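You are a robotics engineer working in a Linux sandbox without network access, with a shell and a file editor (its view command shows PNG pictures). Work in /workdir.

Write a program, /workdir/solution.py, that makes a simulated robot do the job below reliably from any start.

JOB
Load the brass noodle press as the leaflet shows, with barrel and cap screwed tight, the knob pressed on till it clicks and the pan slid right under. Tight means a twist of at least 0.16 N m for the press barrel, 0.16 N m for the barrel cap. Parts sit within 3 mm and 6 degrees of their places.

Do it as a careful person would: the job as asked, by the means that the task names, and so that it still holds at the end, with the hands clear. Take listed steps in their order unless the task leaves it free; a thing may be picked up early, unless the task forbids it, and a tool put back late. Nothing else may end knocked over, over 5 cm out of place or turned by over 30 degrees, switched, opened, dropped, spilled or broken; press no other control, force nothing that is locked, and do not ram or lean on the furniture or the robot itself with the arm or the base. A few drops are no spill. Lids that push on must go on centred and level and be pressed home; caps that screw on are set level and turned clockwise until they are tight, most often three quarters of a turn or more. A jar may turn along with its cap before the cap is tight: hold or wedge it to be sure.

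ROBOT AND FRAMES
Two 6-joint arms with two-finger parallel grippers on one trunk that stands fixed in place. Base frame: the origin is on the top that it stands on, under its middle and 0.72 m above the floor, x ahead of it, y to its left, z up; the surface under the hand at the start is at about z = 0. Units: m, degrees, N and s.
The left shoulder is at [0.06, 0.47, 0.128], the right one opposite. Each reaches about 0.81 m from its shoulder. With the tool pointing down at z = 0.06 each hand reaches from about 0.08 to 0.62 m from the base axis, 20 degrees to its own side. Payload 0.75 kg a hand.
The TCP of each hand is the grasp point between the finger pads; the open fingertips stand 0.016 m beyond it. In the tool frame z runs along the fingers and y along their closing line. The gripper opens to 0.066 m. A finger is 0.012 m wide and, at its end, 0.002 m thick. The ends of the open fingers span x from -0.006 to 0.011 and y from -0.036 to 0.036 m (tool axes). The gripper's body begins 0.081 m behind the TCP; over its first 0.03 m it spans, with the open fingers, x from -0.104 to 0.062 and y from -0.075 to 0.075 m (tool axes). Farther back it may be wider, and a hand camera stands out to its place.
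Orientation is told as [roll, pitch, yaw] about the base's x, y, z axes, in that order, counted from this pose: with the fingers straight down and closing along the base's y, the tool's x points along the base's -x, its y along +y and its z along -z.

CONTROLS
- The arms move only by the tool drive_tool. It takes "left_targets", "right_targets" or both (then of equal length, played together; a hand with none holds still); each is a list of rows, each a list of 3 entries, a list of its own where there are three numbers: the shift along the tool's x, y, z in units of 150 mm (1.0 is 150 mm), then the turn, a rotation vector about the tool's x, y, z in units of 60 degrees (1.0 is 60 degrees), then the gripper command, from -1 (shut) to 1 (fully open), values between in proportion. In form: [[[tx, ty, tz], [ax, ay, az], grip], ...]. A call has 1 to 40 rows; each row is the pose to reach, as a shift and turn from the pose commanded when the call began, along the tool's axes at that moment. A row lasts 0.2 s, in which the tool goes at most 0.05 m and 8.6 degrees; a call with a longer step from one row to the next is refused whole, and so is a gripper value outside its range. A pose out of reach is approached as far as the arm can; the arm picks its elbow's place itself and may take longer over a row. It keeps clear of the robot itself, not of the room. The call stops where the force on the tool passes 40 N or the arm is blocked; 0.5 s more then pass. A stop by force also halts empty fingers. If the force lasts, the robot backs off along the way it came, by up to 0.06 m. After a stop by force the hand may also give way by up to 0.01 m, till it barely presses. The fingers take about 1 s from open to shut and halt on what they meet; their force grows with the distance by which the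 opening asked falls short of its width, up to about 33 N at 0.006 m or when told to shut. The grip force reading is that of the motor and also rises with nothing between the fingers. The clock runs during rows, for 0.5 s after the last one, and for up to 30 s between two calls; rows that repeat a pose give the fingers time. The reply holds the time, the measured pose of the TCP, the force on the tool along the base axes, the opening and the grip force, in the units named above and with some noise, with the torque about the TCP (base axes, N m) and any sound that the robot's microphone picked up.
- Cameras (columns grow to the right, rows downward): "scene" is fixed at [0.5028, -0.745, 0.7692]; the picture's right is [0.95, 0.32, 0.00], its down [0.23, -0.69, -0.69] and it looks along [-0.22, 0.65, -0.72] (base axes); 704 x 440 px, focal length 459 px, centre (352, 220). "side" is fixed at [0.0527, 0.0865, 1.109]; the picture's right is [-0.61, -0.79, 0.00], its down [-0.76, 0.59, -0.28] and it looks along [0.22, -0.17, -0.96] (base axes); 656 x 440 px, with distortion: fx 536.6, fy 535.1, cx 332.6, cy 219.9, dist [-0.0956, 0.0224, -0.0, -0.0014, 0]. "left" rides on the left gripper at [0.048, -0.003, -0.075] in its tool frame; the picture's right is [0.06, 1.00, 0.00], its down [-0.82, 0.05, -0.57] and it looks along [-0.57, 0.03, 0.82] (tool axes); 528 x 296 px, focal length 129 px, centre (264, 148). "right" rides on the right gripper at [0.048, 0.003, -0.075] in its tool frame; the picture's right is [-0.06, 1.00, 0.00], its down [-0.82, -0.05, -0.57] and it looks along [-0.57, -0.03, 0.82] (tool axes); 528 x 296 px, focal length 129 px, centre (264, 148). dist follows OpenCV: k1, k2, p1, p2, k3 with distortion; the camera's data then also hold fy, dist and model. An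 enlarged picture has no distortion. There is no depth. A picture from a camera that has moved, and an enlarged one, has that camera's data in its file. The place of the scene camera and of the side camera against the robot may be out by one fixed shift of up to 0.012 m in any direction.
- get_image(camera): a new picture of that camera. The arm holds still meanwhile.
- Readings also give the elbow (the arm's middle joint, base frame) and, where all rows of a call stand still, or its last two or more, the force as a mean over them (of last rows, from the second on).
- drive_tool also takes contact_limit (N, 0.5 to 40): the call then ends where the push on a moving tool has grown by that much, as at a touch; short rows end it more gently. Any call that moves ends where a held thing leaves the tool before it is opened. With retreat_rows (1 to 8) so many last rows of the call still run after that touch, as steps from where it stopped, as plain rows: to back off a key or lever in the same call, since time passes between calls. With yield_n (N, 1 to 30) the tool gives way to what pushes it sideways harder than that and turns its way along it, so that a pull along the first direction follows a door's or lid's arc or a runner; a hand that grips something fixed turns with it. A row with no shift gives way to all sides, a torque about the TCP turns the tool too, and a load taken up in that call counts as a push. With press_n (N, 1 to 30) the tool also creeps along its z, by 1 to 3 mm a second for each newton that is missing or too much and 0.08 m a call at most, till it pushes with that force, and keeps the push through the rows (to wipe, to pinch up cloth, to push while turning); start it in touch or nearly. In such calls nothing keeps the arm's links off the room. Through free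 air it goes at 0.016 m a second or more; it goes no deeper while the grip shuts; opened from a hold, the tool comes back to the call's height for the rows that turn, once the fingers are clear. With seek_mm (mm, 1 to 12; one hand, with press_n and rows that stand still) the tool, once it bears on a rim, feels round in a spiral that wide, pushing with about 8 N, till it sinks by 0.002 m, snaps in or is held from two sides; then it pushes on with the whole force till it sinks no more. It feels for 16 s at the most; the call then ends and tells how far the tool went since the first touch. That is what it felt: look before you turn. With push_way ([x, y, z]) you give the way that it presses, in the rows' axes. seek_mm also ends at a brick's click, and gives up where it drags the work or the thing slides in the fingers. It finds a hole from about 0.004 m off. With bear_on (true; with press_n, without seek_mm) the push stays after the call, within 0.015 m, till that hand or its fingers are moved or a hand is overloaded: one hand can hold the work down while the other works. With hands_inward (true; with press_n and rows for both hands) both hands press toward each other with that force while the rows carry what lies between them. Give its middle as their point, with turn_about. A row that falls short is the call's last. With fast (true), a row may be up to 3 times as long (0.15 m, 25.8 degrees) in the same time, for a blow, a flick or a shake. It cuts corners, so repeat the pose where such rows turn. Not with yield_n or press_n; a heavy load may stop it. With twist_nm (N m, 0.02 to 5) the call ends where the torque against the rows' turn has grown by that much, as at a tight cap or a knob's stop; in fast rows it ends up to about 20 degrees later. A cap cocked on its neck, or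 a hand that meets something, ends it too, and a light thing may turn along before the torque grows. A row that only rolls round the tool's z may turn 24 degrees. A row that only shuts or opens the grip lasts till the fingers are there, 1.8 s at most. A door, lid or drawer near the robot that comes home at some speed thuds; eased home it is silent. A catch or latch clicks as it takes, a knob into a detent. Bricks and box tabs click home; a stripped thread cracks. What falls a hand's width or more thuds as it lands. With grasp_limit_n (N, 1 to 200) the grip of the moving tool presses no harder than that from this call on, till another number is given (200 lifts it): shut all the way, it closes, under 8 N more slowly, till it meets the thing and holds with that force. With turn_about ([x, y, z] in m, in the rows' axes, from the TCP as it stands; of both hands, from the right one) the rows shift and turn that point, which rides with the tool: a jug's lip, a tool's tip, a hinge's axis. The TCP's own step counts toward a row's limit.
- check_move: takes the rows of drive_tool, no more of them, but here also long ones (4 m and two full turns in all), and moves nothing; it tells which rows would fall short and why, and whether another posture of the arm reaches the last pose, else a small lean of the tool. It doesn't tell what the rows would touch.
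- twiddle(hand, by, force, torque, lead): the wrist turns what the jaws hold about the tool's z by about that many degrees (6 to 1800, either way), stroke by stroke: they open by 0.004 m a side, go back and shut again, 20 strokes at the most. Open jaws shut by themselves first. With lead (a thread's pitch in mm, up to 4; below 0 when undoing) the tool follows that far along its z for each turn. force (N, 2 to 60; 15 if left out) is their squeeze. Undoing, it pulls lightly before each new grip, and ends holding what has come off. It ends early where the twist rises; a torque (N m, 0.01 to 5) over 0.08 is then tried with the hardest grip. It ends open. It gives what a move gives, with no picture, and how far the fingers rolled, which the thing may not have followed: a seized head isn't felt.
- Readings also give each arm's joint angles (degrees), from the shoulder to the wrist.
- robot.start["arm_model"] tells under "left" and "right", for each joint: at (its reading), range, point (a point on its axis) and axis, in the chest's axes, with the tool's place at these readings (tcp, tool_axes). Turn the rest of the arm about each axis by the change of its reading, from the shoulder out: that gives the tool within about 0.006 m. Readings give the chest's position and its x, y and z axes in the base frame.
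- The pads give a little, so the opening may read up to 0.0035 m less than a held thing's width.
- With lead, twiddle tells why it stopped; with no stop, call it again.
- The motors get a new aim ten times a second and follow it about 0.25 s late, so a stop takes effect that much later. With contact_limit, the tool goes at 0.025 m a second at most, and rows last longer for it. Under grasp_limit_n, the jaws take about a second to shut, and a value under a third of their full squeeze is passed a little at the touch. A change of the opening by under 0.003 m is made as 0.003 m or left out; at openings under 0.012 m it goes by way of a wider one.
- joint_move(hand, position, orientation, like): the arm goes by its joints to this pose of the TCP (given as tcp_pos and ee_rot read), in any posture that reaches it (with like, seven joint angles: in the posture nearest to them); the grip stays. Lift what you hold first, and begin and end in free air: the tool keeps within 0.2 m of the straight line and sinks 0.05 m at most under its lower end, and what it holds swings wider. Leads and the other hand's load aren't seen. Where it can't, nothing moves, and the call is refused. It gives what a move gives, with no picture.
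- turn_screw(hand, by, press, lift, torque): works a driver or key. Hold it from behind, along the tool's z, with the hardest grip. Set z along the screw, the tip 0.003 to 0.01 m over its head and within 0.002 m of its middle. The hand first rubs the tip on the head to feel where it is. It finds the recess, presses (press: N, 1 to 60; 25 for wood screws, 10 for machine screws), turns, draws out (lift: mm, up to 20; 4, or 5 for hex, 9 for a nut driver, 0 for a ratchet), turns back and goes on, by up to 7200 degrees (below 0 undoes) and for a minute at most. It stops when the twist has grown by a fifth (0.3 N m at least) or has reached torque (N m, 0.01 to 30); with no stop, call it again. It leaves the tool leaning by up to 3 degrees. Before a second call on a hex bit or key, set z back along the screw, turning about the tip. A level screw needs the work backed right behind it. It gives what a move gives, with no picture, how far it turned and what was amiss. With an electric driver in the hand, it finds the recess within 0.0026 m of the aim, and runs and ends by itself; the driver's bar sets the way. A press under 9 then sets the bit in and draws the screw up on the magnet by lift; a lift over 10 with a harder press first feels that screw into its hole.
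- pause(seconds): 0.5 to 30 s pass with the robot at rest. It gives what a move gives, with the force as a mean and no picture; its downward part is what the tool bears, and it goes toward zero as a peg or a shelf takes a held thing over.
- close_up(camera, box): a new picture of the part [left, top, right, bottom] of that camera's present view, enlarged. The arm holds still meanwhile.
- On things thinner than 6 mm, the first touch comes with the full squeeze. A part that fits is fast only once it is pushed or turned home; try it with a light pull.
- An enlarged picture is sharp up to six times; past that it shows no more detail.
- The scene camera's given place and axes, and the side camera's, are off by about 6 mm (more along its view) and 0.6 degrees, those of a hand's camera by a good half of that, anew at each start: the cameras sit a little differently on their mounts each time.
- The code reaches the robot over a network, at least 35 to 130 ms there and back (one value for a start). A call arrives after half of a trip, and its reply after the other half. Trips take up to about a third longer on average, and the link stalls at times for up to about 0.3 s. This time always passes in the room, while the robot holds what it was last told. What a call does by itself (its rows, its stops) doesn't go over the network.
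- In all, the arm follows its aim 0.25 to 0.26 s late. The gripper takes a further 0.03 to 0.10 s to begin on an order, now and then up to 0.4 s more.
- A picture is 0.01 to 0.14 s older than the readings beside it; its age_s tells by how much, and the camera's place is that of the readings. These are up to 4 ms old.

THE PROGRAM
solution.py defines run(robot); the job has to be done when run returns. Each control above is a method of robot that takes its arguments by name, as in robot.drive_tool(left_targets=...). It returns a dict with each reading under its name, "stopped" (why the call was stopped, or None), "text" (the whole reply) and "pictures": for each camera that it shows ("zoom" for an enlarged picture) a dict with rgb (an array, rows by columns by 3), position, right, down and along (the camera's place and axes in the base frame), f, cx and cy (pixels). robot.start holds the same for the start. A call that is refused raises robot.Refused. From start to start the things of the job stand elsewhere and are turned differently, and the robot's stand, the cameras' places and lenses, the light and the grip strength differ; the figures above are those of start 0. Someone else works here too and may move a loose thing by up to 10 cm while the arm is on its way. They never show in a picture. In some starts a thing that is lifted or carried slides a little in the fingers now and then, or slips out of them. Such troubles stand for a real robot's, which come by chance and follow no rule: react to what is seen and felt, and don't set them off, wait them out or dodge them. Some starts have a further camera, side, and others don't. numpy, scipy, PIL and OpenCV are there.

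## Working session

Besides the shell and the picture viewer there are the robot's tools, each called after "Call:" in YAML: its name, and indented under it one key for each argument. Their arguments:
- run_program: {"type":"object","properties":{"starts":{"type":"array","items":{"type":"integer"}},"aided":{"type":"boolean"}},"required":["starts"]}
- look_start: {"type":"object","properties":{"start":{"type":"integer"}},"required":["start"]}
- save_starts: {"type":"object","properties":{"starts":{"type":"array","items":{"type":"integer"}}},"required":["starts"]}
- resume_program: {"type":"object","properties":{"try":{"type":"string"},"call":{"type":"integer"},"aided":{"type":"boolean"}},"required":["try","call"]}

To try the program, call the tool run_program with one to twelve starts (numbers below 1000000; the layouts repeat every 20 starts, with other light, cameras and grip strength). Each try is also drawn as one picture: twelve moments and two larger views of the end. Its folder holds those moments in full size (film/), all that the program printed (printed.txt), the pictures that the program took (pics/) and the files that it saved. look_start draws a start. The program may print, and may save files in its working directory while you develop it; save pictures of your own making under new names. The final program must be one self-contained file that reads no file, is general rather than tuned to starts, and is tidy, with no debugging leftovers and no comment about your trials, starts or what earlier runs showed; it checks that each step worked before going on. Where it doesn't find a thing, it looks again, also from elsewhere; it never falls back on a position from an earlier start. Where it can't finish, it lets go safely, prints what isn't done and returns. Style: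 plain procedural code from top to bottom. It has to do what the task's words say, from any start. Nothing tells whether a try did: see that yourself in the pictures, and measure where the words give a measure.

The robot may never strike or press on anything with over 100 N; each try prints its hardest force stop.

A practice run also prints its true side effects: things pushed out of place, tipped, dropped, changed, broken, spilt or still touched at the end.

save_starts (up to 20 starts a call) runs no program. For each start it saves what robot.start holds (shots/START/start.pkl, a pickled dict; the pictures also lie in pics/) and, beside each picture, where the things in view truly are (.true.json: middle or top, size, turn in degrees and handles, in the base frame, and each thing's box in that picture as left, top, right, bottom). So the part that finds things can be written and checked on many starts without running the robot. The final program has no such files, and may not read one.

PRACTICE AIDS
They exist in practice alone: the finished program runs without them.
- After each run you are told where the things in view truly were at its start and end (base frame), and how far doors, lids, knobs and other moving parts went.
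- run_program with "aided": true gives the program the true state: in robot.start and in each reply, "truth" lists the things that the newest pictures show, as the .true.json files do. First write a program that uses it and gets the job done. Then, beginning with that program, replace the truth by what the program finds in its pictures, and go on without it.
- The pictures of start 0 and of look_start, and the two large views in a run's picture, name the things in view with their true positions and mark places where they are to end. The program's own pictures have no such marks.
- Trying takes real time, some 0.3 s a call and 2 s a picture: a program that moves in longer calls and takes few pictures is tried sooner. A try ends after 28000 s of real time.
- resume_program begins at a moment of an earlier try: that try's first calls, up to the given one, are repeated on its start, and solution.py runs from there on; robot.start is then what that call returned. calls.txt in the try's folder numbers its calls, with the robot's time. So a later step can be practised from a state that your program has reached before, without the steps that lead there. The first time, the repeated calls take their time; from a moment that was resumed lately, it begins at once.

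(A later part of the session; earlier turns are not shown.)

```bash
cd /workdir && cat src/6_look.py src/7_find.py
```

```text
# ---------------------------------------------------------------- looking

RING = np.array([0, 0, 0.097])


def corners(name, pose, margin=0.0):
    """The corners of a box round a thing."""
    points = SHAPES[name]["faces"].reshape(-1, 3)
    spans = zip(points.min(0) - margin, points.max(0) + margin)
    return apply(pose, np.stack(np.meshgrid(*spans), -1).reshape(-1, 3))


def bodies(world, skip=()):
    """Shapes and poses of all things, the held ones too."""
    held = {arm["held"][0]: true_tool(arm) @ arm["held"][1] for arm in world["arms"].values() if arm["held"]}
    return [(SHAPES[name], pose) for name, pose in {**world["things"], **held}.items() if name not in skip]


def post(radius, low, high):
    return lathe([(0, low), (radius, low), (radius, high), (0, high)], ROBOT, 10)


def robot_covers(world, looking=None):
    """Rough bodies of the robot, but for the arm whose camera is looking."""
    covers = [(post(52, 0, 45), np.eye(4)), (post(36, 45, 98), np.eye(4)), (post(22, 0, 580), POLE),
              (block((-150, -90), (-70, 70), (660, 750), ROBOT), np.eye(4))]
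    for arm in world["arms"].values():
        joints = true_joints(arm)
        forearm, tool = links(arm, joints)
        upper_arm = shift(*arm["shoulder"]) @ turn(Z, joints[0]) @ turn(Y, joints[1])
        covers += [(post(*size), shift(*arm["shoulder"][:2], 0)) for size in [(112, 0, 22), (72, 0, 160)]]
        if arm is not looking:
            covers += [(post(42, 0, 320), upper_arm), (post(52, -70, 110), forearm), (post(32, 110, 320), forearm),
                       (post(58, -210, -65), tool), (block((-115, 0), (-30, 30), (-155, -90), ROBOT), tool),
                       (fingers(arm["opening"]), tool)]
    return covers


def enlarge(robot, camera, pose, points):
    """A new picture of the part of the camera's view that holds the points, or of all of it."""
    lens = view_of(robot.start["pictures"][camera], pose, np.float32(1))
    low, high = np.zeros(2), lens["size"]
    if points is not None:
        spots = np.clip(project(lens, points), low, high)
        size = lens["size"] * np.clip(np.max((np.ptp(spots, axis=0) + 8) / lens["size"]), 1 / 6, 1)
        low = np.clip((spots.min(0) + spots.max(0) - size) / 2, 0, lens["size"] - size)
        high = low + size
    return robot.close_up(camera=camera, box=[float(value) for value in (*low, *high)])["pictures"]["zoom"]


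def look(world, arm, points=None):
    """A view from the hand's camera, enlarged round the points."""
    camera = arm["camera"] @ arm["mount"]
    picture = enlarge(arm["robot"], arm["hand"], true_tool(arm) @ camera, points)
    read = joints_for(arm, told_pose(picture) @ inv(arm["camera"]))
    tool = tool_at(arm, read + arm["offsets"])
    covers = robot_covers(world, arm) + [(fingers(arm["opening"]), tool)]
    return dict(view_of(picture, tool @ camera, arm["cast"], covers), read=read, tool=tool)


def look_fixed(world, camera, points=None):
    """A view from a fixed camera, enlarged round the points."""
    pose, cast_of_camera = world["cameras"][camera]
    return view_of(enlarge(world["robot"], camera, pose, points), pose, cast_of_camera, robot_covers(world))


def viewpoint(world, arm, target, distance, heading=0.0, tilt=20 * DEG):
    """A free tool pose from which the camera has the target clear of the fingers.

    Distance, heading (counted from the arm's own direction) and tilt are kept as nearly as can be.
    """
    bearing = np.arctan2(*(target - arm["shoulder"])[[Y, X]])
    headings, tilts = np.mgrid[-120:121:15, 0:71:7].reshape(2, -1) * DEG
    for away in distance + np.array([0, 0.05, 0.1]):
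        sight = arm["camera"][:3, 3] + away * np.array([-np.sin(10 * DEG), 0, np.cos(10 * DEG)])
        poses = shift(*target) @ hand_pose(0, 0, 0, bearing + headings, tilts) @ shift(*-sight)
        joints = joints_for(arm, poses)
        good = (slack(arm, joints) > 3 * DEG) & (clearance(world, arm, joints, arm_balls(arm)) > 0.03)
        if good.any():
            return poses[good][np.argmin(np.hypot(headings - heading, 2 * (tilts - tilt))[good])]
    raise Setback(f"the {arm['hand']} arm has no place to look from")


def calibrate(world):
    """Finds the stand's place, the joints' offsets and the cameras' mounts that best explain all sightings."""
    arms, stand = list(world["arms"].values()), world["things"]["stand"]
    scales = np.r_[[1.2 * DEG] * 3, [3 * DEG] * 3, [3 * MM] * 3, [0.35 * DEG] * 3]

    def placed(values):
        return shift(*values[:2], 0) @ stand @ turn(Z, values[2])

    def misses(values):
        rows = [values[:3] / [0.03, 0.03, 0.2]]
        for arm, own in zip(arms, values[3:].reshape(-1, 12)):
            camera = arm["camera"] @ from_vector(own[6:])
            rows.append(own / scales)
            if arm["tips"] is not None:
                rows.append((apply(inv(camera), PAD) - arm["tips"]) / (0.5 * MM))
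            if arm["sightings"]:
                read, seen, weight = map(np.array, zip(*arm["sightings"]))
                errors = inv(placed(values) @ shift(*RING)) @ tool_at(arm, read + own[:6]) @ camera @ seen
                errors = np.c_[errors[:, :3, 3], Rotation.from_matrix(errors[:, :3, :3]).as_rotvec()]
                errors = np.einsum("nij,nj->ni", weight, errors)
                rows.append((errors / (1 + norm(errors)[:, None] ** 2 / 25) ** 0.25).ravel())
        return np.concatenate(rows)

    begin = np.concatenate([np.zeros(3)] + [np.r_[arm["offsets"], to_vector(arm["mount"])] for arm in arms])
    values = least_squares(misses, begin, x_scale=0.01, max_nfev=12).x
    for arm, own in zip(arms, values[3:].reshape(-1, 12)):
        arm["offsets"], arm["mount"] = own[:6], from_vector(own[6:])
    change = placed(values) @ inv(stand)
    world["things"] = {name: change @ pose for name, pose in world["things"].items()}
    world["cameras"] = {name: (change @ pose, gains) for name, (pose, gains) in world["cameras"].items()}


def fit_stand(world, view, rough=False):
    """Fits the stand to a view, whose camera may be centimetres off if rough."""
    stand, others = world["things"]["stand"], bodies(world, ["stand"])
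    if rough:
        stand = slide(view, SHAPES["stand"], stand, 0.08, open_part(view, others))[0]
    spread = np.array([0.01, 0.01, 0.01, 0.03, 0.03, 0.03]) * (3 if rough else 0.5)
    return fit([view], SHAPES["stand"], stand, spread, 0.02 if rough else 0.004, others, stand @ shift(*RING))


def sight_stand(world, arm, rough=False):
    """Looks at the stand and learns from it where the hand is. Tells whether it saw the stand."""
    view = look(world, arm, corners("stand", world["things"]["stand"], 0.04 if rough else 0.003))
    found = fit_stand(world, view, rough)
    if found["score"] < 0.5 or found["count"] < 60:
        return False
    doubt = np.linalg.inv(found["known"]) + np.diag([0.25 * MM] * 3 + [0.1 * DEG] * 3) ** 2
    weight = np.linalg.cholesky(np.linalg.inv(doubt)).T
    arm["sightings"].append((view["read"], inv(view["pose"]) @ found["pose"] @ shift(*RING), weight))
    calibrate(world)
    return True


def sight_fingers(world, arm):
    """Measures where the camera has the open fingers' pads."""
    tips = fingers(arm["opening"], FINGER[-2:], BLACK)
    view = look(world, arm, apply(true_tool(arm), [(0.012, y, -0.005) for y in (-0.046, 0.046)]))
    view["covers"] = [(fingers(arm["opening"], FINGER[:-1], BLACK), view["tool"])]
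    found = fit([view], tips, view["tool"], [0.004] * 3 + [0.003] * 3, 0.004, pivot=view["tool"] @ shift(*PAD))
    if found["score"] > 0.35:
        arm["tips"] = apply(inv(view["pose"]) @ found["pose"], PAD)


def find_stand(view):
    """The best fit of the stand to a view's patches of wood."""
    usable, best = open_part(view, []), dict(score=0.0)
    for place, width in patches(view, WOOD, usable, 0.06):
        for heading in (0, 20 * DEG, -20 * DEG) if width > 0.05 else ():
            pose, match = slide(view, SHAPES["stand"], shift(*place[:2], 0) @ turn(Z, heading), 0.1, usable)
            found = fit([view], SHAPES["stand"], pose, [0.03, 0.03, 0.02, 0.03, 0.03, 0.2], 0.02)
            if match > 0.3 and found["score"] > best["score"]:
                best = found
    return best


def register_camera(world, camera):
    """Corrects a fixed camera's pose by where it sees the stand."""
    stand, (pose, cast_of_camera) = world["things"]["stand"], world["cameras"][camera]
    view = look_fixed(world, camera, corners("stand", stand, 0.035))
    rough = slide(view, SHAPES["stand"], stand, 0.06, open_part(view, []))[0]
    found = fit([view], SHAPES["stand"], rough, [0.025] * 3 + [0.01] * 3, 0.015)
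    if found["score"] > 0.45:
        world["cameras"][camera] = stand @ inv(found["pose"]) @ pose, cast_of_camera


def get_bearings(world):
    """Finds the stand, and by it the true places of both hands and of all cameras."""
    arms = list(world["arms"].values())
    for arm in arms:
        reset_command(arm)
        park(world, arm)
    found = max((find_stand(look_fixed(world, camera)) for camera in world["cameras"]), key=lambda f: f["score"])
    for arm, x in [(arm, x) for x in (0.3, 0.18, 0.42) for arm in arms]:
        if found["score"] < 0.55:
            travel(world, arm, viewpoint(world, arm, np.array([x, 0, 0.05]), 0.4))
            found = find_stand(look(world, arm))
            park(world, arm)
    if found["score"] < 0.55:
        raise Setback("the stand is nowhere to be seen")
    world["things"]["stand"] = shift(*found["pose"][:2, 3], 0) @ turn(Z, heading_of(found["pose"]))
    for arm in arms:
        sight_fingers(world, arm)
        for distance, heading, tilt in [(0.36, 0, 25), (0.3, 60, 14), (0.25, 0, 0), (0.27, -50, 28), (0.22, 0, 42),
                                        (0.32, 30, 35), (0.32, -30, 7), (0.3, 0, 21)]:
            if len(arm["sightings"]) < 5:
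                target = apply(world["things"]["stand"], [0, 0, 0.06])
                travel(world, arm, viewpoint(world, arm, target, distance, heading * DEG, tilt * DEG))
                sight_stand(world, arm, rough=len(arm["sightings"]) < 3)
        if len(arm["sightings"]) < 3:
            raise Setback(f"the {arm['hand']} camera does not make out the stand")
        park(world, arm)
    for camera in world["cameras"]:
        register_camera(world, camera)


def new_world(robot):
    cameras = {name: (told_pose(picture), colour_cast(picture))
               for name, picture in robot.start["pictures"].items() if name not in SIDE}
    return dict(robot=robot, arms={hand: new_arm(robot, hand) for hand in SIDE}, cameras=cameras, things={},
                fitted=set(), overviews=0, tried=[], shunned=[], last_grip=[])


# ---------------------------------------------------------------- finding things

ON_TABLE = np.array([0.01, 0.01, 0.0005, 0.003, 0.003, 0.3])
# Things of no telling colour are found by their level edges, at these heights.
RIMS = {"pan": (0.039,), "colander": (0.125,), "leaflet": (0.0, 0.264)}
# Heights of the level faces on which a part may lie.
FLOORS = {"saucer": (0.006,), "stand": (0.014, 0.09)}
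CELL, FIRST_CELL, CELLS = 0.0025, np.array([-0.2, -0.75]), (460, 600)
# Places (x, y, heading, tilt) from which the left hand overlooks the table; the right one mirrors them.
LOOKOUTS = [[(0.3, 0.32, 90, 0), (0.3, 0.22, 90, 24)],
            [(0.15, 0.2, 30, 0), (0.38, 0.15, 120, 10)],
            [(0.2, 0.4, 0, 15), (0.2, 0.12, 60, 20)]]
PARTS = ["die cup", "dough", "barrel", "piston", "cap", "knob", "pan"]


def table_cells(height):
    """A fine grid of points on a level plane."""
    cells = np.stack(np.meshgrid(*map(np.arange, CELLS)), -1) * CELL + FIRST_CELL
    return np.dstack([cells, np.full(cells.shape[:2], height)])


def in_sight(view, mask, points):
    """Pixels of a grid of points, and 1 for each point that lies in the open part of the view."""
    near = apply(inv(view["pose"]), points)
    spots = pixels(view, near)
    inside = np.all((spots > 0) & (spots < view["size"]), -1) & (near[..., Z] > 0.03)
    return spots, np.uint8(inside) * sample(mask, spots)


def peaks(votes, count):
    """Place and vote of the best cells that lie apart from each other."""
    found = []
    for _ in range(count):
        _, vote, _, cell = cv2.minMaxLoc(votes)
        found.append((np.array(cell) * CELL + FIRST_CELL, vote))
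        cv2.circle(votes, cell, 16, 0, -1)
    return found


def edge_field(views, masks, height):
    """The views' edges laid on a level plane, as a map of cosine and sine of twice their direction."""
    total, count = 0, 1.0
    for view, mask in zip(views, masks):
        spots, seen = in_sight(view, mask, table_cells(height))
        seen = cv2.erode(seen, np.ones((3, 3), np.uint8))
        dy, dx = np.gradient(sample(cv2.GaussianBlur(np.log(view["rgb"][..., 2] + 20), (0, 0), 1), spots))
        weight = seen / (dx * dx + dy * dy + 0.06 ** 2)
        total, count = total + np.dstack([dx * dx - dy * dy, 2 * dx * dy]) * weight[..., None], count + seen
    return cv2.GaussianBlur(np.float32(total / count[..., None]), (0, 0), 1.2)


def rim_guesses(views, masks, name):
    """The poses at which most of a thing's level edges lie on the views' edges."""
    body, lean = SHAPES[name], LEANS[name][0]
    fields, found = [edge_field(views, masks, height) for height in RIMS[name]], []
    for heading in {"pan": range(0, 360, 6), "leaflet": range(-24, 25, 2)}.get(name, [0]):
        edges = apply(at_rest(name, (0, 0), lean, heading * DEG), body["edges"][body["sharp"]])
        half, votes = int(abs(edges[..., :2]).max() / CELL) + 2, 0
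        for field, height in zip(fields, RIMS[name]):
            stencil = np.zeros((2 * half + 1, 2 * half + 1, 2), np.float32)
            for ends in edges[np.all(abs(edges[..., Z] - height) < 0.002, 1)][..., :2]:
                twice = 2 * np.arctan2(*(ends[1] - ends[0])[::-1])
                if norm(ends[1] - ends[0]) > 0.004:
                    first, last = np.round(ends / CELL + half).astype(int).tolist()
                    cv2.line(stencil, first, last, (-np.cos(twice), -np.sin(twice)))
            votes = votes + sum(cv2.filter2D(field[..., k], -1, stencil[..., k], borderType=cv2.BORDER_CONSTANT)
                                for k in range(2)) / np.sum(stencil ** 2) / len(fields)
        found += [(at_rest(name, place, lean, heading * DEG), vote) for place, vote in peaks(votes, 2)]
    return found


def streaks(views, masks, height, way):
    """For each cell of a level plane, how many views show a thin streak through it, and how many see the cell."""
    cells, votes = table_cells(height), 0.0
    for view, mask in zip(views, masks):
        light, across = np.log(view["rgb"] + 20), 0.008 * unit(np.cross(cells - view["pose"][:3, 3], way))
        (first, one), (last, other) = [in_sight(view, mask, cells + side * across) for side in (-1, 1)]
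        left, *inner, right = [sample(light, first + k * (last - first)) for k in (0, 0.32, 0.5, 0.68, 1)]
        streak = norm(inner - (left + right) / 2).max(0) - norm(left - right) / 2
        votes = votes + np.dstack([one * other * ramp(streak, 0.07, 0.35), one * other])
    return votes * within_reach(cells)[..., None]


def rod_guesses(views, masks, lean):
    """Poses at which the piston's rod lies on a thin streak in the views, as it does in any light."""
    if lean == 0:
        votes = sum(streaks(views, masks, height, [0, 0, 1]) for height in (0.02, 0.035, 0.05, 0.065, 0.08))
        return [(at_rest("piston", place, 0), vote) for place, vote in peaks(votes[..., 0] / (votes[..., 1] + 8), 6)]
    found = []
    for heading in SPINS[:12]:
        way = turn(Z, heading)[:3, X]
        across = streaks(views, masks, 0.011, way)
        votes = sum(np.roll(across, np.round(k * way[[Y, X]]).astype(int), (0, 1)) for k in range(-12, 13, 6))
        found += [(at_rest("piston", place, lean, heading), vote)
                  for place, vote in peaks(votes[..., 0] / (votes[..., 1] + 8), 2)]
    return [(at_rest("piston", apply(pose, [0, 0, along]), lean, heading_of(pose) + swap), vote)
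            for pose, vote in best_of("piston", found, 2) for along in np.arange(0.017, 0.072, 0.009)
            for swap in (0, np.pi)]


def floor_at(world, place):
    """The height of the face that a part over a place lies on."""
    return max([0.0] + [floor for name in FLOORS if name in world["things"] for floor in FLOORS[name]
                        if distance_to([*place[:2], floor], name, world["things"][name]) < 0.001])


def paint_vote(views, masks, name, pose):
    """How well a thing at a pose matches the paints in all views together. One view alone counts for little."""
    matches = [paint_match(view, SHAPES[name], pose, 0.004, mask) for view, mask in zip(views, masks)]
    votes = [min(table.max(), share) for table, _, share in matches]
    return sum(votes) / (sum(share for _, _, share in matches) + 0.8)


def paint_guesses(world, views, masks, name, leans, floors):
    """Poses at which a thing would match patches of its paint, from the views that show each patch best."""
    body, groups, found = SHAPES[name], [], []
    size = size_of(body)
    paint, height = body["paint"][0], apply(at_rest(name, (0, 0), leans[0]), middle_of(name))[Z]
    if name == "piston":
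        paint, height = WHITE, 0.01
    seen = [(norm(place - view["pose"][:3, 3]) / view["f"], k, place, floor)
            for k, view in enumerate(views) for floor in floors
            for place, width in patches(view, paint, masks[k], floor + height)
            if 0.18 < width / size < 0.9 and floor_at(world, place) == floor]
    for _, k, place, floor in sorted(seen, key=lambda entry: entry[0]):
        near = [group for group in groups if norm(group[0][1] - place) < 0.3 * size and group[0][2] == floor]
        if near:
            near[0].append((k, place, floor))
        else:
            groups.append([(k, place, floor)])
    for k, place, floor in [entry for group in groups for entry in group[:2]]:
        for lean in leans:
            slid = [slide(views[k], body, at_rest(name, place, lean, heading * DEG, floor), 0.3 * size, masks[k])
                    for heading in range(0, 360, 30 if lean % 180 else 360)]
            found += [pose for pose, match in sorted(slid, key=lambda entry: -entry[1])[:3] if match > 0.05]
    return [(pose, paint_vote(views, masks, name, pose)) for pose in found]


def alike(name, one, other):
    """Tells whether two poses of a thing are nearly the same."""
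    points = np.array([(0, 0, 0), 2 * middle_of(name)] + [(-0.1, 0, 0)] * (name == "pan"))
    return norm(apply(one, points) - apply(other, points)).max() < 0.2 * size_of(SHAPES[name])


def best_of(name, guesses, count):
    """The best guesses that differ from each other."""
    chosen = []
    for pose, match in sorted(guesses, key=lambda guess: -guess[1]):
        if len(chosen) < count and match > 0.05 and not any(alike(name, pose, other) for other, _ in chosen):
            chosen.append((pose, match))
    return chosen


def merit_of(views, masks, name, found, vote):
    """How well the views bear out a fit. The piston is told by its outline alone, for its paint changes with light."""
    if name == "piston":
        return found["score"] * found["count"] / (found["count"] + 20) - 0.2
    vote = vote if name in RIMS else paint_vote(views, masks, name, found["pose"])
    unusual = abs(lean_of(found["pose"]) / DEG - LEANS[name][0]) > 10
    return 0.5 * (max(vote, 0) + found["score"] * ramp(found["count"], 10, 80)) - 0.04 * unusual


def overlaps(world, name, pose):
    """Tells whether a part at a pose would reach into another part."""
    points = apply(pose, skin(name, 0.012))
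    return name in PARTS and any(distance_to(points, other, place).min() < -0.005
                                 for other, place in world["things"].items() if other in PARTS)


def search(world, views, name, leans, support):
    """Merit and pose of each fit of a thing that the views bear out.

    With the saucer as the support it looks on the table too.
    """
    body, others, on_table = SHAPES[name], bodies(world, [name, "saucer"]), support == "saucer"
    hiding = bodies(world, [name] if name == "piston" and on_table else [name, support])
    if support == "stand":
        hiding.append((post(24, 90, 97), world["things"]["stand"]))
    masks = [open_part(view, hiding) for view in views]
    if name in RIMS:
        guesses = rim_guesses(views, masks, name)
    else:
        guesses = paint_guesses(world, views, masks, name, leans, FLOORS[support] + (0.0,) * on_table)
    guesses = best_of(name, guesses, 3 + 3 * len(leans))
    if name == "piston" and on_table:
        guesses += [guess for lean in leans for guess in rod_guesses(views, masks, lean)]
    results = []
    for pose, vote in guesses:
        showing = [view for view, mask in zip(views, masks) if paint_match(view, body, pose, 0, mask)[2] > 0.25]
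        if showing:
            found = fit(showing, body, pose, ON_TABLE, 0.03 if name == "leaflet" else 0.008, others)
            results.append((merit_of(views, masks, name, found, vote), found["pose"]))
    return [(merit, pose) for merit, pose in results if merit > 0.34 and not overlaps(world, name, pose)]


def tries_at(world, name, pose):
    """How often the work on a part has failed after it was thought to lie there."""
    return sum(norm(apply(pose, middle_of(name)) - apply(tried, middle_of(name))) < 0.03 for tried in world["tried"])


def overview(world):
    """Views of the whole table from the fixed cameras and from both hands, each time from other places."""
    lookouts = LOOKOUTS[world["overviews"] % len(LOOKOUTS)]
    world["overviews"] += 1
    views = [look_fixed(world, camera, tile) for camera in world["cameras"] for tile in
             [None] + [[(x, y + side, 0) for x in (0, 0.6) for side in (-0.27, 0.27)] for y in (-0.25, 0.25)]]
    for hand, arm in world["arms"].items():
        for x, y, heading, tilt in lookouts:
            try:
                travel(world, arm, hand_pose(x, y * SIDE[hand], 0.3, -heading * DEG * SIDE[hand], tilt * DEG))
            except Setback:
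                continue
            half = np.array([(u, v, 0.225) for u in (0.11, -0.12) for v in (-0.06, 0.33)])
            views += [look(world, arm, apply(true_tool(arm), half * [1, side, 1])) for side in (-1, 1)]
        park(world, arm)
    return views


def survey(world, names, fallen=False):
    """Finds the named things. For a missing part it looks again from elsewhere.

    A part that is missing or may have fallen is sought at any lean, and on the stand too.
    """
    for name in names:
        world["things"].pop(name, None)
    views = []
    for step in range(len(LOOKOUTS)):
        views += overview(world)
        for name in [name for name in names if name not in world["things"]]:
            anyhow = (fallen or step > 0) and name not in RIMS and name in PARTS
            leans = LEANS[name] if anyhow or name == "dough" else LEANS[name][:1]
            fits = [(merit - 0.1 * tries_at(world, name, pose), pose) for support in list(FLOORS)[:1 + anyhow]
                    for merit, pose in search(world, views, name, leans, support)]
            if fits:
                world["things"][name] = max(fits, key=lambda result: result[0])[1]
        if all(name in world["things"] for name in names if name in PARTS):
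            return
```

```bash
cd /workdir && cat src/9_job.py
```

```text
# ---------------------------------------------------------------- fitting parts together

# Heights of a part's foot over the table: where it must be centred, where it comes to rest, where it ends.
HEIGHTS = {"die cup": (0.097, 0.09, 0.09), "dough": (0.107, 0.0932, 0.0932), "barrel": (0.099, 0.096, 0.09),
           "piston": (0.17, 0.138, 0.138), "cap": (0.17, 0.1668, 0.1608), "knob": (0.226, 0.2156, 0.2134)}
ROD_TIP, CAP_HOLE, CAP_TOP, PITCH = 0.088, 0.0115, 0.0164, 0.002


def press_so_far(world):
    """The stand and the parts fitted to it, as one body in the stand's frame."""
    things, into = world["things"], inv(world["things"]["stand"])
    return join(SHAPES["stand"], *[moved(SHAPES[name], into @ things[name]) for name in world["fitted"]])


def views_of_work(world, arm, points, alone=False):
    """Views of points at the press, each camera set right by the press's outline. The hand's own comes first."""
    stand, press, other = world["things"]["stand"], press_so_far(world), other_arm(world, arm)
    others, views = bodies(world, ["stand", *world["fitted"]]), [look(world, arm, points)]
    if not alone:
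        views += [] if is_parked(other) else [look(world, other, points)]
        views += [look_fixed(world, camera, points) for camera in world["cameras"]]
    for view in views:
        found = fit([view], press, stand, [0.002] * 3 + [0.006] * 3, 0.003, others, shift(*np.mean(points, 0)))
        view["sure"] = found["score"] > 0.35 and found["score"] * found["count"] > 13
        view["error"] = stand @ inv(found["pose"]) if view["sure"] else np.eye(4)
        view["pose"] = view["error"] @ view["pose"]
        view["covers"] = [(body, view["error"] @ pose) for body, pose in view["covers"]]
    return views[:1] + [view for view in views[1:] if view["sure"]]


def hand_error(world, arm, name):
    """Where the hand truly is against where its joints tell, as seen on a part at the press."""
    return views_of_work(world, arm, corners(name, world["things"][name], 0.04), alone=True)[0]["error"]


def aim(world, arm, pose):
    """Looks at the held part and the press together; returns the tool pose that would give the part a pose."""
    name, held = arm["held"]
    points = np.concatenate([corners(name, true_tool(arm) @ held, 0.01), corners(name, pose, 0.025)])
    own, *rest = views_of_work(world, arm, points)
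    error = own["error"]
    fit_load(world, arm, [own, *rest] if own["sure"] else [own], error @ true_tool(arm))
    if rest and not own["sure"]:
        told = true_tool(arm) @ arm["held"][1]
        found = fit(rest, load_shape(arm), told, [0.004, 0.004, 0.002] + [0.01] * 3, 0.005, bodies(world, [name]))
        error = found["pose"] @ inv(told) if found["score"] > 0.35 else error
    return inv(error) @ tool_for(arm, pose, error @ true_tool(arm))


def lowered(world, arm, height):
    """The world as it will be once the arm has brought the held part's foot down to a height."""
    tool = raised(true_tool(arm), height - (true_tool(arm) @ arm["held"][1])[Z, 3])
    return dict(world, arms={**world["arms"], arm["hand"]: dict(arm, read=joints_for(arm, tool) - arm["offsets"])})


def watch(world, arm):
    """Gives the other hand's camera a side view of the place for the held part, where it can have one."""
    watcher, (gate, rest, _) = other_arm(world, arm), HEIGHTS[arm["held"][0]]
    try:
        place = viewpoint(lowered(world, arm, rest), watcher, on_axis(world, gate)[:3, 3], 0.26, tilt=49 * DEG)
        travel(world, watcher, place)
    except Setback:
        park(world, watcher)


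def enter(world, arm, gate, depth, short):
    """Centres the held part over a gate and lowers it by depth beyond; it may stay short of that by so much.

    The last tries aim a little off, in the direction that the hand's camera judges worst.
    """
    name, ahead = arm["held"][0], unit(np.cross(true_tool(arm)[:3, Y], [0, 0, 1]))
    for nudge in (0, 0, 0.0012, -0.0012):
        place = shift(*nudge * ahead) @ gate
        goal = aim(world, arm, place)
        go_straight(arm, raised(goal, 0.012), 0.008)
        creep(arm, raised(goal, 0.006), arm["held"][1][:3, 3], step=0.003)
        goal = aim(world, arm, place)
        creep(arm, raised(goal, -depth), arm["held"][1][:3, 3], depth)
        goal = aim(world, arm, place)
        reached = inv(goal @ arm["held"][1]) @ true_tool(arm) @ arm["held"][1]
        if reached[Z, 3] < short - depth and lean_of(reached) < 8 * DEG:
            return
        go_straight(arm, raised(goal, 0.02), 0.008)
    raise Setback(f"the {name} does not go into its place")


def on_axis(world, height):
    return raised(world["things"]["stand"], height)


def rod_tip(world):
    return shift(*apply(world["things"]["piston"], [0, 0, ROD_TIP]))


def nearest_arm(world):
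    return min(world["arms"].values(), key=lambda arm: norm(arm["shoulder"] - world["things"]["stand"][:3, 3]))


def inspect(world, arm, name, guesses):
    """Measures where a part at the press is, favouring the first guess, and tells whether it shows."""
    views = views_of_work(world, arm, corners(name, guesses[0], 0.025))
    spread = [0.003, 0.003, 0.0005, 0.003, 0.003, 0.03] if name == "pan" else [0.003, 0.003, 0.004, 0.06, 0.06, 0.03]
    fits = [fit(views, SHAPES[name], pose, spread, 0.004, bodies(world, [name])) for pose in guesses]
    found = max(fits, key=lambda entry: entry["score"] + 0.08 * (entry is fits[0]))
    if found["score"] > 0.35:
        world["things"][name] = right_way_round(views, name, found["pose"])
    return found["score"] > 0.35


def place_at_press(world, name):
    """A part's foot in the stand's frame."""
    return (inv(world["things"]["stand"]) @ world["things"][name])[:3, 3]


def is_seated(world, name, highest):
    """Tells whether a part stands on the press's axis, at most so high."""
    place = place_at_press(world, name)
    return (norm(place[:2]) < 0.0035 and HEIGHTS[name][2] - 0.004 < place[Z] < highest
            and lean_of(world["things"][name]) < 6 * DEG)


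def check_seat(world, arm, name, height, play):
    shows = inspect(world, arm, name, [on_axis(world, height), world["things"][name]])
    if not shows or not is_seated(world, name, height + play):
        raise Setback(f"the {name} does not seem to sit in its place")


def put_in(world, name):
    """Brings a part to the press, lowers it into its place and lets go."""
    gate, rest, _ = HEIGHTS[name]
    if is_seated(world, name, rest + 0.004):
        return
    top = {"barrel": HEIGHTS["piston"][1], "cap": HEIGHTS["knob"][0]}.get(name, gate)
    arm = fetch(world, name, [on_axis(world, rest), on_axis(world, top + 0.022)])
    watch(world, arm)
    if name == "barrel":
        enter(world, arm, on_axis(world, top - 0.008), 0.008, 0.005)
    if name == "cap":
        enter(world, arm, raised(rod_tip(world), -CAP_HOLE), 0.012, 0.006)
    if name in ("dough", "piston"):
        enter(world, arm, on_axis(world, gate), gate - rest - 0.002, 0.003)
    else:
        enter(world, arm, on_axis(world, gate), gate - rest + 0.002, 0.006 if name == "die cup" else 0.004)
    let_go(world, arm)
    check_seat(world, arm, name, rest, 0.004)


def screw(world, name):
    """Turns a part that rests on its thread clockwise, stroke by stroke, until it is tight."""
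    _, rest, end = HEIGHTS[name]
    axis, arm = world["things"]["stand"][:3, 3], nearest_arm(world)
    bearing = np.arctan2(*(axis - arm["shoulder"])[[Y, X]])
    top, grip = 2 * middle_of(name)[Z], {"barrel": 0.054, "cap": 0.007}[name]
    park(world, other_arm(world, arm))
    arm["asked"] = OPEN
    travel(world, arm, hand_pose(*axis[:2], rest + top + 0.03, bearing, 15 * DEG))
    back = inv(hand_error(world, arm, name))
    go_straight(arm, back @ hand_pose(*axis[:2], rest + grip + 0.01, bearing), 0.01)
    twist, firm, turned = 0.0, 0.0, 0.0
    for stroke in range(7):
        roll(arm, -160 * DEG - arm["command"][5])
        height = max(rest - 0.0017 * stroke, end) + grip
        goal = back @ hand_pose(*axis[:2], height, heading_of(true_tool(arm) @ DOWN))
        go_straight(arm, raised(goal, 0.007), 0.01)
        creep(arm, goal, np.zeros(3), step=0.003)
        set_grip(arm, 0)
        while arm["command"][5] < 150 * DEG and twist < 0.45 and firm < 40 * DEG:
            step = 15 * DEG if twist < 0.18 else 3 * DEG
            twist, turned = roll(arm, step), turned + step
            firm = firm + step if twist > 0.27 else 0.0
        set_grip(arm, OPEN)
        if twist >= 0.45 or firm >= 40 * DEG:
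            break
    roll(arm, -arm["command"][5])
    go_straight(arm, back @ hand_pose(*axis[:2], rest + top + 0.04, bearing, 15 * DEG), 0.01)
    if twist < 0.27:
        raise Setback(f"the {name} does not get tight")
    if turned < 0.85 * (rest - end) / PITCH * 2 * np.pi:
        check_seat(world, arm, name, end, 0.0025)
    world["things"][name] = on_axis(world, end)


def hold_rod(world, arm):
    """Grips the piston's rod with the fingers lying on the cap, so that a push on the rod spares the dough."""
    cap, later = world["things"]["cap"], lowered(world, other_arm(world, arm), HEIGHTS["knob"][2])
    choices = hand_pose(0, 0, CAP_TOP + 0.009, SPINS, np.array([[-75], [-67.5], [75]]) * DEG) @ shift(*-PAD)
    later["things"] = {name: pose for name, pose in world["things"].items() if name != "piston"}
    tool = cap @ best_grip(later, arm, "cap", [cap, raised(cap, 0.005)], choices)
    arm["asked"] = open_width("piston")
    travel(world, arm, raised(tool @ shift(0, 0, -0.07), 0.005))
    for distance in (0.03, 0):
        back = inv(hand_error(world, arm, "cap"))
        close_in(arm, raised(back @ tool @ shift(0, 0, -distance), 0.003))
    go_straight(arm, raised(back @ tool, -0.009), 0.005, free=False)
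    set_grip(arm, 0)
    if abs(arm["opening"] + 0.001 - GRIPS["piston"][1]) > 0.003:
        raise Setback("the fingers missed the rod")


def sight_rod(world, arm):
    """Measures how the rod leans in the cap's hole."""
    upright, hole = world["things"]["piston"], raised(world["things"]["cap"], CAP_TOP)
    views = views_of_work(world, arm, corners("piston", upright, 0.02))
    spread = [0.0005, 0.0005, 0.001, 0.02, 0.02, 0.01]
    found = fit(views, SHAPES["piston"], upright, spread, 0.003, bodies(world, ["piston"]), hole)
    if found["score"] > 0.35:
        world["things"]["piston"] = found["pose"]


def leave_rod(arm):
    relax(arm)
    set_grip(arm, open_width("piston"))
    go_straight(arm, raised(true_tool(arm), 0.005), 0.005, free=False)
    go_straight(arm, true_tool(arm) @ shift(0, 0, -0.06), 0.012)


def press_knob(world, name):
    """Sets the knob on the rod and presses it until it clicks, while the other hand holds the rod."""
    gate, rest, end = HEIGHTS[name]
    world["things"]["piston"] = on_axis(world, HEIGHTS["piston"][2])
    arm = fetch(world, name, [on_axis(world, end), on_axis(world, gate + 0.022)])
    holder = other_arm(world, arm)
    hold_rod(world, holder)
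    sight_rod(world, holder)
    enter(world, arm, rod_tip(world), gate - rest, 0.004)
    begin, sunk = true_tool(arm), 0.0
    for force in range(14, 64, 4):
        reply = push(arm, joints_for(arm, raised(begin, -sunk)), np.array([0, 0, -force]))
        sunk = (begin - true_tool(arm))[Z, 3]
        if any(sound in str(reply.get("heard")) for sound in ("snap", "click")):
            break
        if force == 62 or reply["stopped"] or sunk > 0.01:
            raise Setback("the knob did not click")
    relax(arm)
    release(world, arm)
    world["things"][name] = raised(rod_tip(world), end - gate)
    world["fitted"].add(name)
    go_straight(arm, raised(true_tool(arm), 0.035), 0.01)
    leave_rod(holder)
    park(world, holder)


# The pan's x in the stand's frame: where the hand may let go to take a new grip, and last the back stop.
PAN_STOPS = [-0.0597, -0.0517, -0.0277, -0.0037]


def pan_track(world, first=-np.inf, last=PAN_STOPS[-1]):
    """Poses of the pan from in front of the stand up to the back stop, or a stretch of them.

    The track swerves where the robot's pole is in the way.
    """
    stand, rim = world["things"]["stand"], skin("pan", 0.004)
    rim = rim[rim[:, Z] > 0.036] * [1, 1, 0.5]
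    track, side, yaw = [], 0, 0
    for x in np.arange(PAN_STOPS[-1], max(first - 0.006, -0.15), -0.008):
        sides, yaws = np.mgrid[side - 10:side + 11, yaw - 6:yaw + 7].reshape(2, -1)
        poses = stand @ shift(x, sides * MM, 0.014) @ turn(Z, yaws * DEG)
        legs = distance_to(apply(poses, rim), "stand", stand).min(1)
        pole = distance_to(apply(poses, rim), "pole foot", np.eye(4)).min(1)
        cost = np.maximum(1 - legs / 0.003, 0) ** 2 + np.maximum(1 - pole / 0.012, 0) ** 2
        k = np.argmin(cost + 0.002 * abs(sides - side + 8 * np.tan(yaw * DEG)) + 0.004 * abs(yaws - yaw))
        track, side, yaw = [poses[k]] * int(x < last + 0.001) + track, sides[k], yaws[k]
        if distance_to(apply(raised(poses[k], 0.045), rim), "stand", stand).min() > 0.009:
            break
    return track


def guide(world, arm, track):
    """Leads the held pan through poses as far as it will go.

    Returns the true joint angles at the beginning and at each pose that it has reached.
    """
    error, trail = aim(world, arm, track[0]) @ arm["held"][1] @ inv(track[0]), [true_joints(arm)]
    for pose in track:
        for _ in range(5):
            make_up(arm, error @ pose @ inv(arm["held"][1]))
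            off = (inv(error @ pose) @ true_tool(arm) @ arm["held"][1])[:3, 3]
            if (off[X] > -0.002 and abs(off[Y]) < 0.002) or norm(arm["force"]) > 18:
                break
        if off[X] < -0.004 or norm(arm["force"]) > 18:
            relax(arm)
            break
        trail.append(true_joints(arm))
    return trail


def enter_pan(world):
    """Carries the pan to the stand and brings its front half in between the legs. Returns the arm."""
    *track, last = pan_track(world, last=PAN_STOPS[0])
    track = [raised(pose, 0.01) for pose in [*track, last]] + [raised(last, 0.002)]
    arm = fetch(world, "pan", [*track[::-1], raised(track[0], 0.025)])
    close_in(arm, raised(aim(world, arm, track[0]), 0.008))
    for side in (0, -0.004, 0.004):
        trial = [pose @ shift(0, side * ramp(k, len(track) - 2, 3), 0) for k, pose in enumerate(track)]
        close_in(arm, aim(world, arm, trial[0]))
        trail = guide(world, arm, trial)
        if len(trail) >= len(trial):
            return arm
        follow(arm, trail[::-1], 0.01, free=False)
    raise Setback("the pan jams between the legs")


def take_handle(world, track):
    """Grips the handle of the pan that lies in the stand, in a way that suits the track ahead. Returns the arm."""
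    choices = np.array([shift(-along, 0, 0.004) @ grips("pan") for along in (0, 0.01, 0.02)])
    way = [*track[::-1], raised(track[0], 0.05)]
    arm = min(world["arms"].values(), key=lambda arm: effort(world, arm, "pan", way, choices).min())
    park(world, other_arm(world, arm))
    reach_round(world, arm, "pan", best_grip(world, arm, "pan", way, choices))
    grasp(world, arm, "pan")
    return arm


def pan_is_in(world, pose):
    """Tells whether a pan at this pose is in between the legs."""
    x, y, z = (inv(world["things"]["stand"]) @ pose)[:3, 3]
    return PAN_STOPS[0] - 0.015 < x < 0.02 and abs(y) < 0.015 and 0.008 < z < 0.03


def on_plate(world, pose):
    """The pose of a pan that has come down on the stand's plate."""
    return raised(levelled(pose), 0.014 - pose[Z, 3])


def push_home(arm, way):
    """Lets the held pan settle flat on the plate, takes it again and pushes it lightly against the back stop."""
    relax(arm)
    set_grip(arm, open_width("pan"))
    set_grip(arm, 0)
    push(arm, true_joints(arm), 3 * way)
    relax(arm)


def slide_pan(world, name):
    """Slides the pan under the press, right up to the back stop."""
    seat = world["things"]["stand"] @ shift(PAN_STOPS[-1], 0, 0.014)
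    arm, x = None, place_at_press(world, name)[X]
    if not pan_is_in(world, world["things"][name]):
        arm, x = enter_pan(world), PAN_STOPS[0]
    for stop in [stop for stop in PAN_STOPS[1:-1] if stop > x + 0.005] + PAN_STOPS[-1:]:
        track, x = pan_track(world, min(x, stop), stop), stop
        if arm is not None and not np.isfinite(effort(world, arm, name, track, holds(arm)).min()):
            let_go(world, arm)
        if arm is None or arm["held"] is None:
            arm = take_handle(world, track)
        guide(world, arm, track)
    go_straight(arm, raised(aim(world, arm, seat), 0.008), 0.008, free=False)
    creep(arm, raised(aim(world, arm, seat), -0.002), arm["held"][1][:3, 3], 0.002)
    push_home(arm, seat[:3, X])
    let_go(world, arm)
    shows = inspect(world, arm, name, [on_plate(world, world["things"][name]), seat])
    x, y, _ = place_at_press(world, name)
    if not shows or np.hypot(min(x - PAN_STOPS[-1], 0), y) > 0.0022:
        raise Setback("the pan does not seem to be right under the press")


# ---------------------------------------------------------------- the job

def back_off(world, arm):
    """Brings a hand into free air. It lets go of a pan that is between the legs."""
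    if arm["held"] and arm["held"][0] == "pan" and pan_is_in(world, true_tool(arm) @ arm["held"][1]):
        release(world, arm)
    if arm["held"]:
        lift(world, arm)
    else:
        set_grip(arm, max(arm["asked"], arm["opening"] + 0.025))
        go_straight(arm, raised(true_tool(arm), 0.01) @ shift(0, 0, -0.045), 0.01, free=False)
    reset_command(arm)


def clear_hands(world):
    """After a setback, frees the hands, puts down what they hold and parks them."""
    for arm in world["arms"].values():
        if has_lost(arm):
            name, pose = arm["held"]
            world["things"][name], arm["held"] = true_tool(arm) @ pose, None
    busy = [arm for arm in world["arms"].values() if arm["held"] or not is_parked(arm)]
    for arm in busy:
        relax(arm)
    for arm in sorted(busy, key=lambda arm: arm["held"] is None):
        back_off(world, arm)
    for arm in sorted(busy, key=lambda arm: arm["held"] is not None):
        if arm["held"]:
            put_aside(world, arm)
        park(world, arm)


def find_again(world, name):
    """Finds out where a part is now: at the press if it was there last, else anywhere."""
    last, guesses = world["things"].get(name), []
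    if last is not None and name == "pan" and pan_is_in(world, last):
        guesses = [on_plate(world, last)]
    if last is not None and name != "pan" and norm(place_at_press(world, name)[:2]) < 0.015:
        gate, rest, end = HEIGHTS[name]
        guesses = [on_axis(world, height) for height in (rest, end, gate)]
    arm = nearest_arm(world)
    for heading in (0, 45, -45) if guesses else ():
        travel(world, arm, viewpoint(world, arm, apply(guesses[0], middle_of(name)), 0.19, heading * DEG, 42 * DEG))
        if inspect(world, arm, name, guesses):
            return
    park(world, arm)
    if last is not None:
        world["tried"].append(last)
    survey(world, [name], fallen=True)
    if name not in world["things"]:
        raise Setback(f"the {name} is nowhere to be seen")


STEPS = [("die cup", [put_in]), ("dough", [put_in]), ("barrel", [put_in, screw]), ("piston", [put_in]),
         ("cap", [put_in, screw]), ("knob", [press_knob]), ("pan", [slide_pan])]


def fit_part(world, name, actions):
    """Does one step of the leaflet, trying again after setbacks. From the second on, it shuns the grip that failed."""
    world["tried"], world["shunned"] = [], []
    for attempt in range(8):
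        try:
            if attempt > 0:
                clear_hands(world)
            if name not in world["fitted"]:
                if attempt > 0 or name not in world["things"]:
                    find_again(world, name)
                for action in actions:
                    action(world, name)
            world["fitted"].add(name)
            return
        except (Setback, world["robot"].Refused) as trouble:
            print(f"Setback: {trouble}.")
            if attempt > 0:
                world["shunned"] += world["last_grip"]
    raise Setback(f"the {name} could not be fitted")


def run(robot):
    world = new_world(robot)
    try:
        get_bearings(world)
        survey(world, ["leaflet", "colander", "barrel", "cap", "die cup", "knob", "saucer", "dough", "pan", "piston"])
        for name, actions in STEPS:
            fit_part(world, name, actions)
        park_both(world)
        print("The press is loaded.")
        return
    except (Setback, robot.Refused) as trouble:
        print(f"Stopping: {trouble}. Not fitted:", ", ".join(name for name in PARTS if name not in world["fitted"]))
    for _ in range(3):
        try:
            return clear_hands(world)
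        except (Setback, robot.Refused) as trouble:
            print(f"The hands are not clear: {trouble}.")
```

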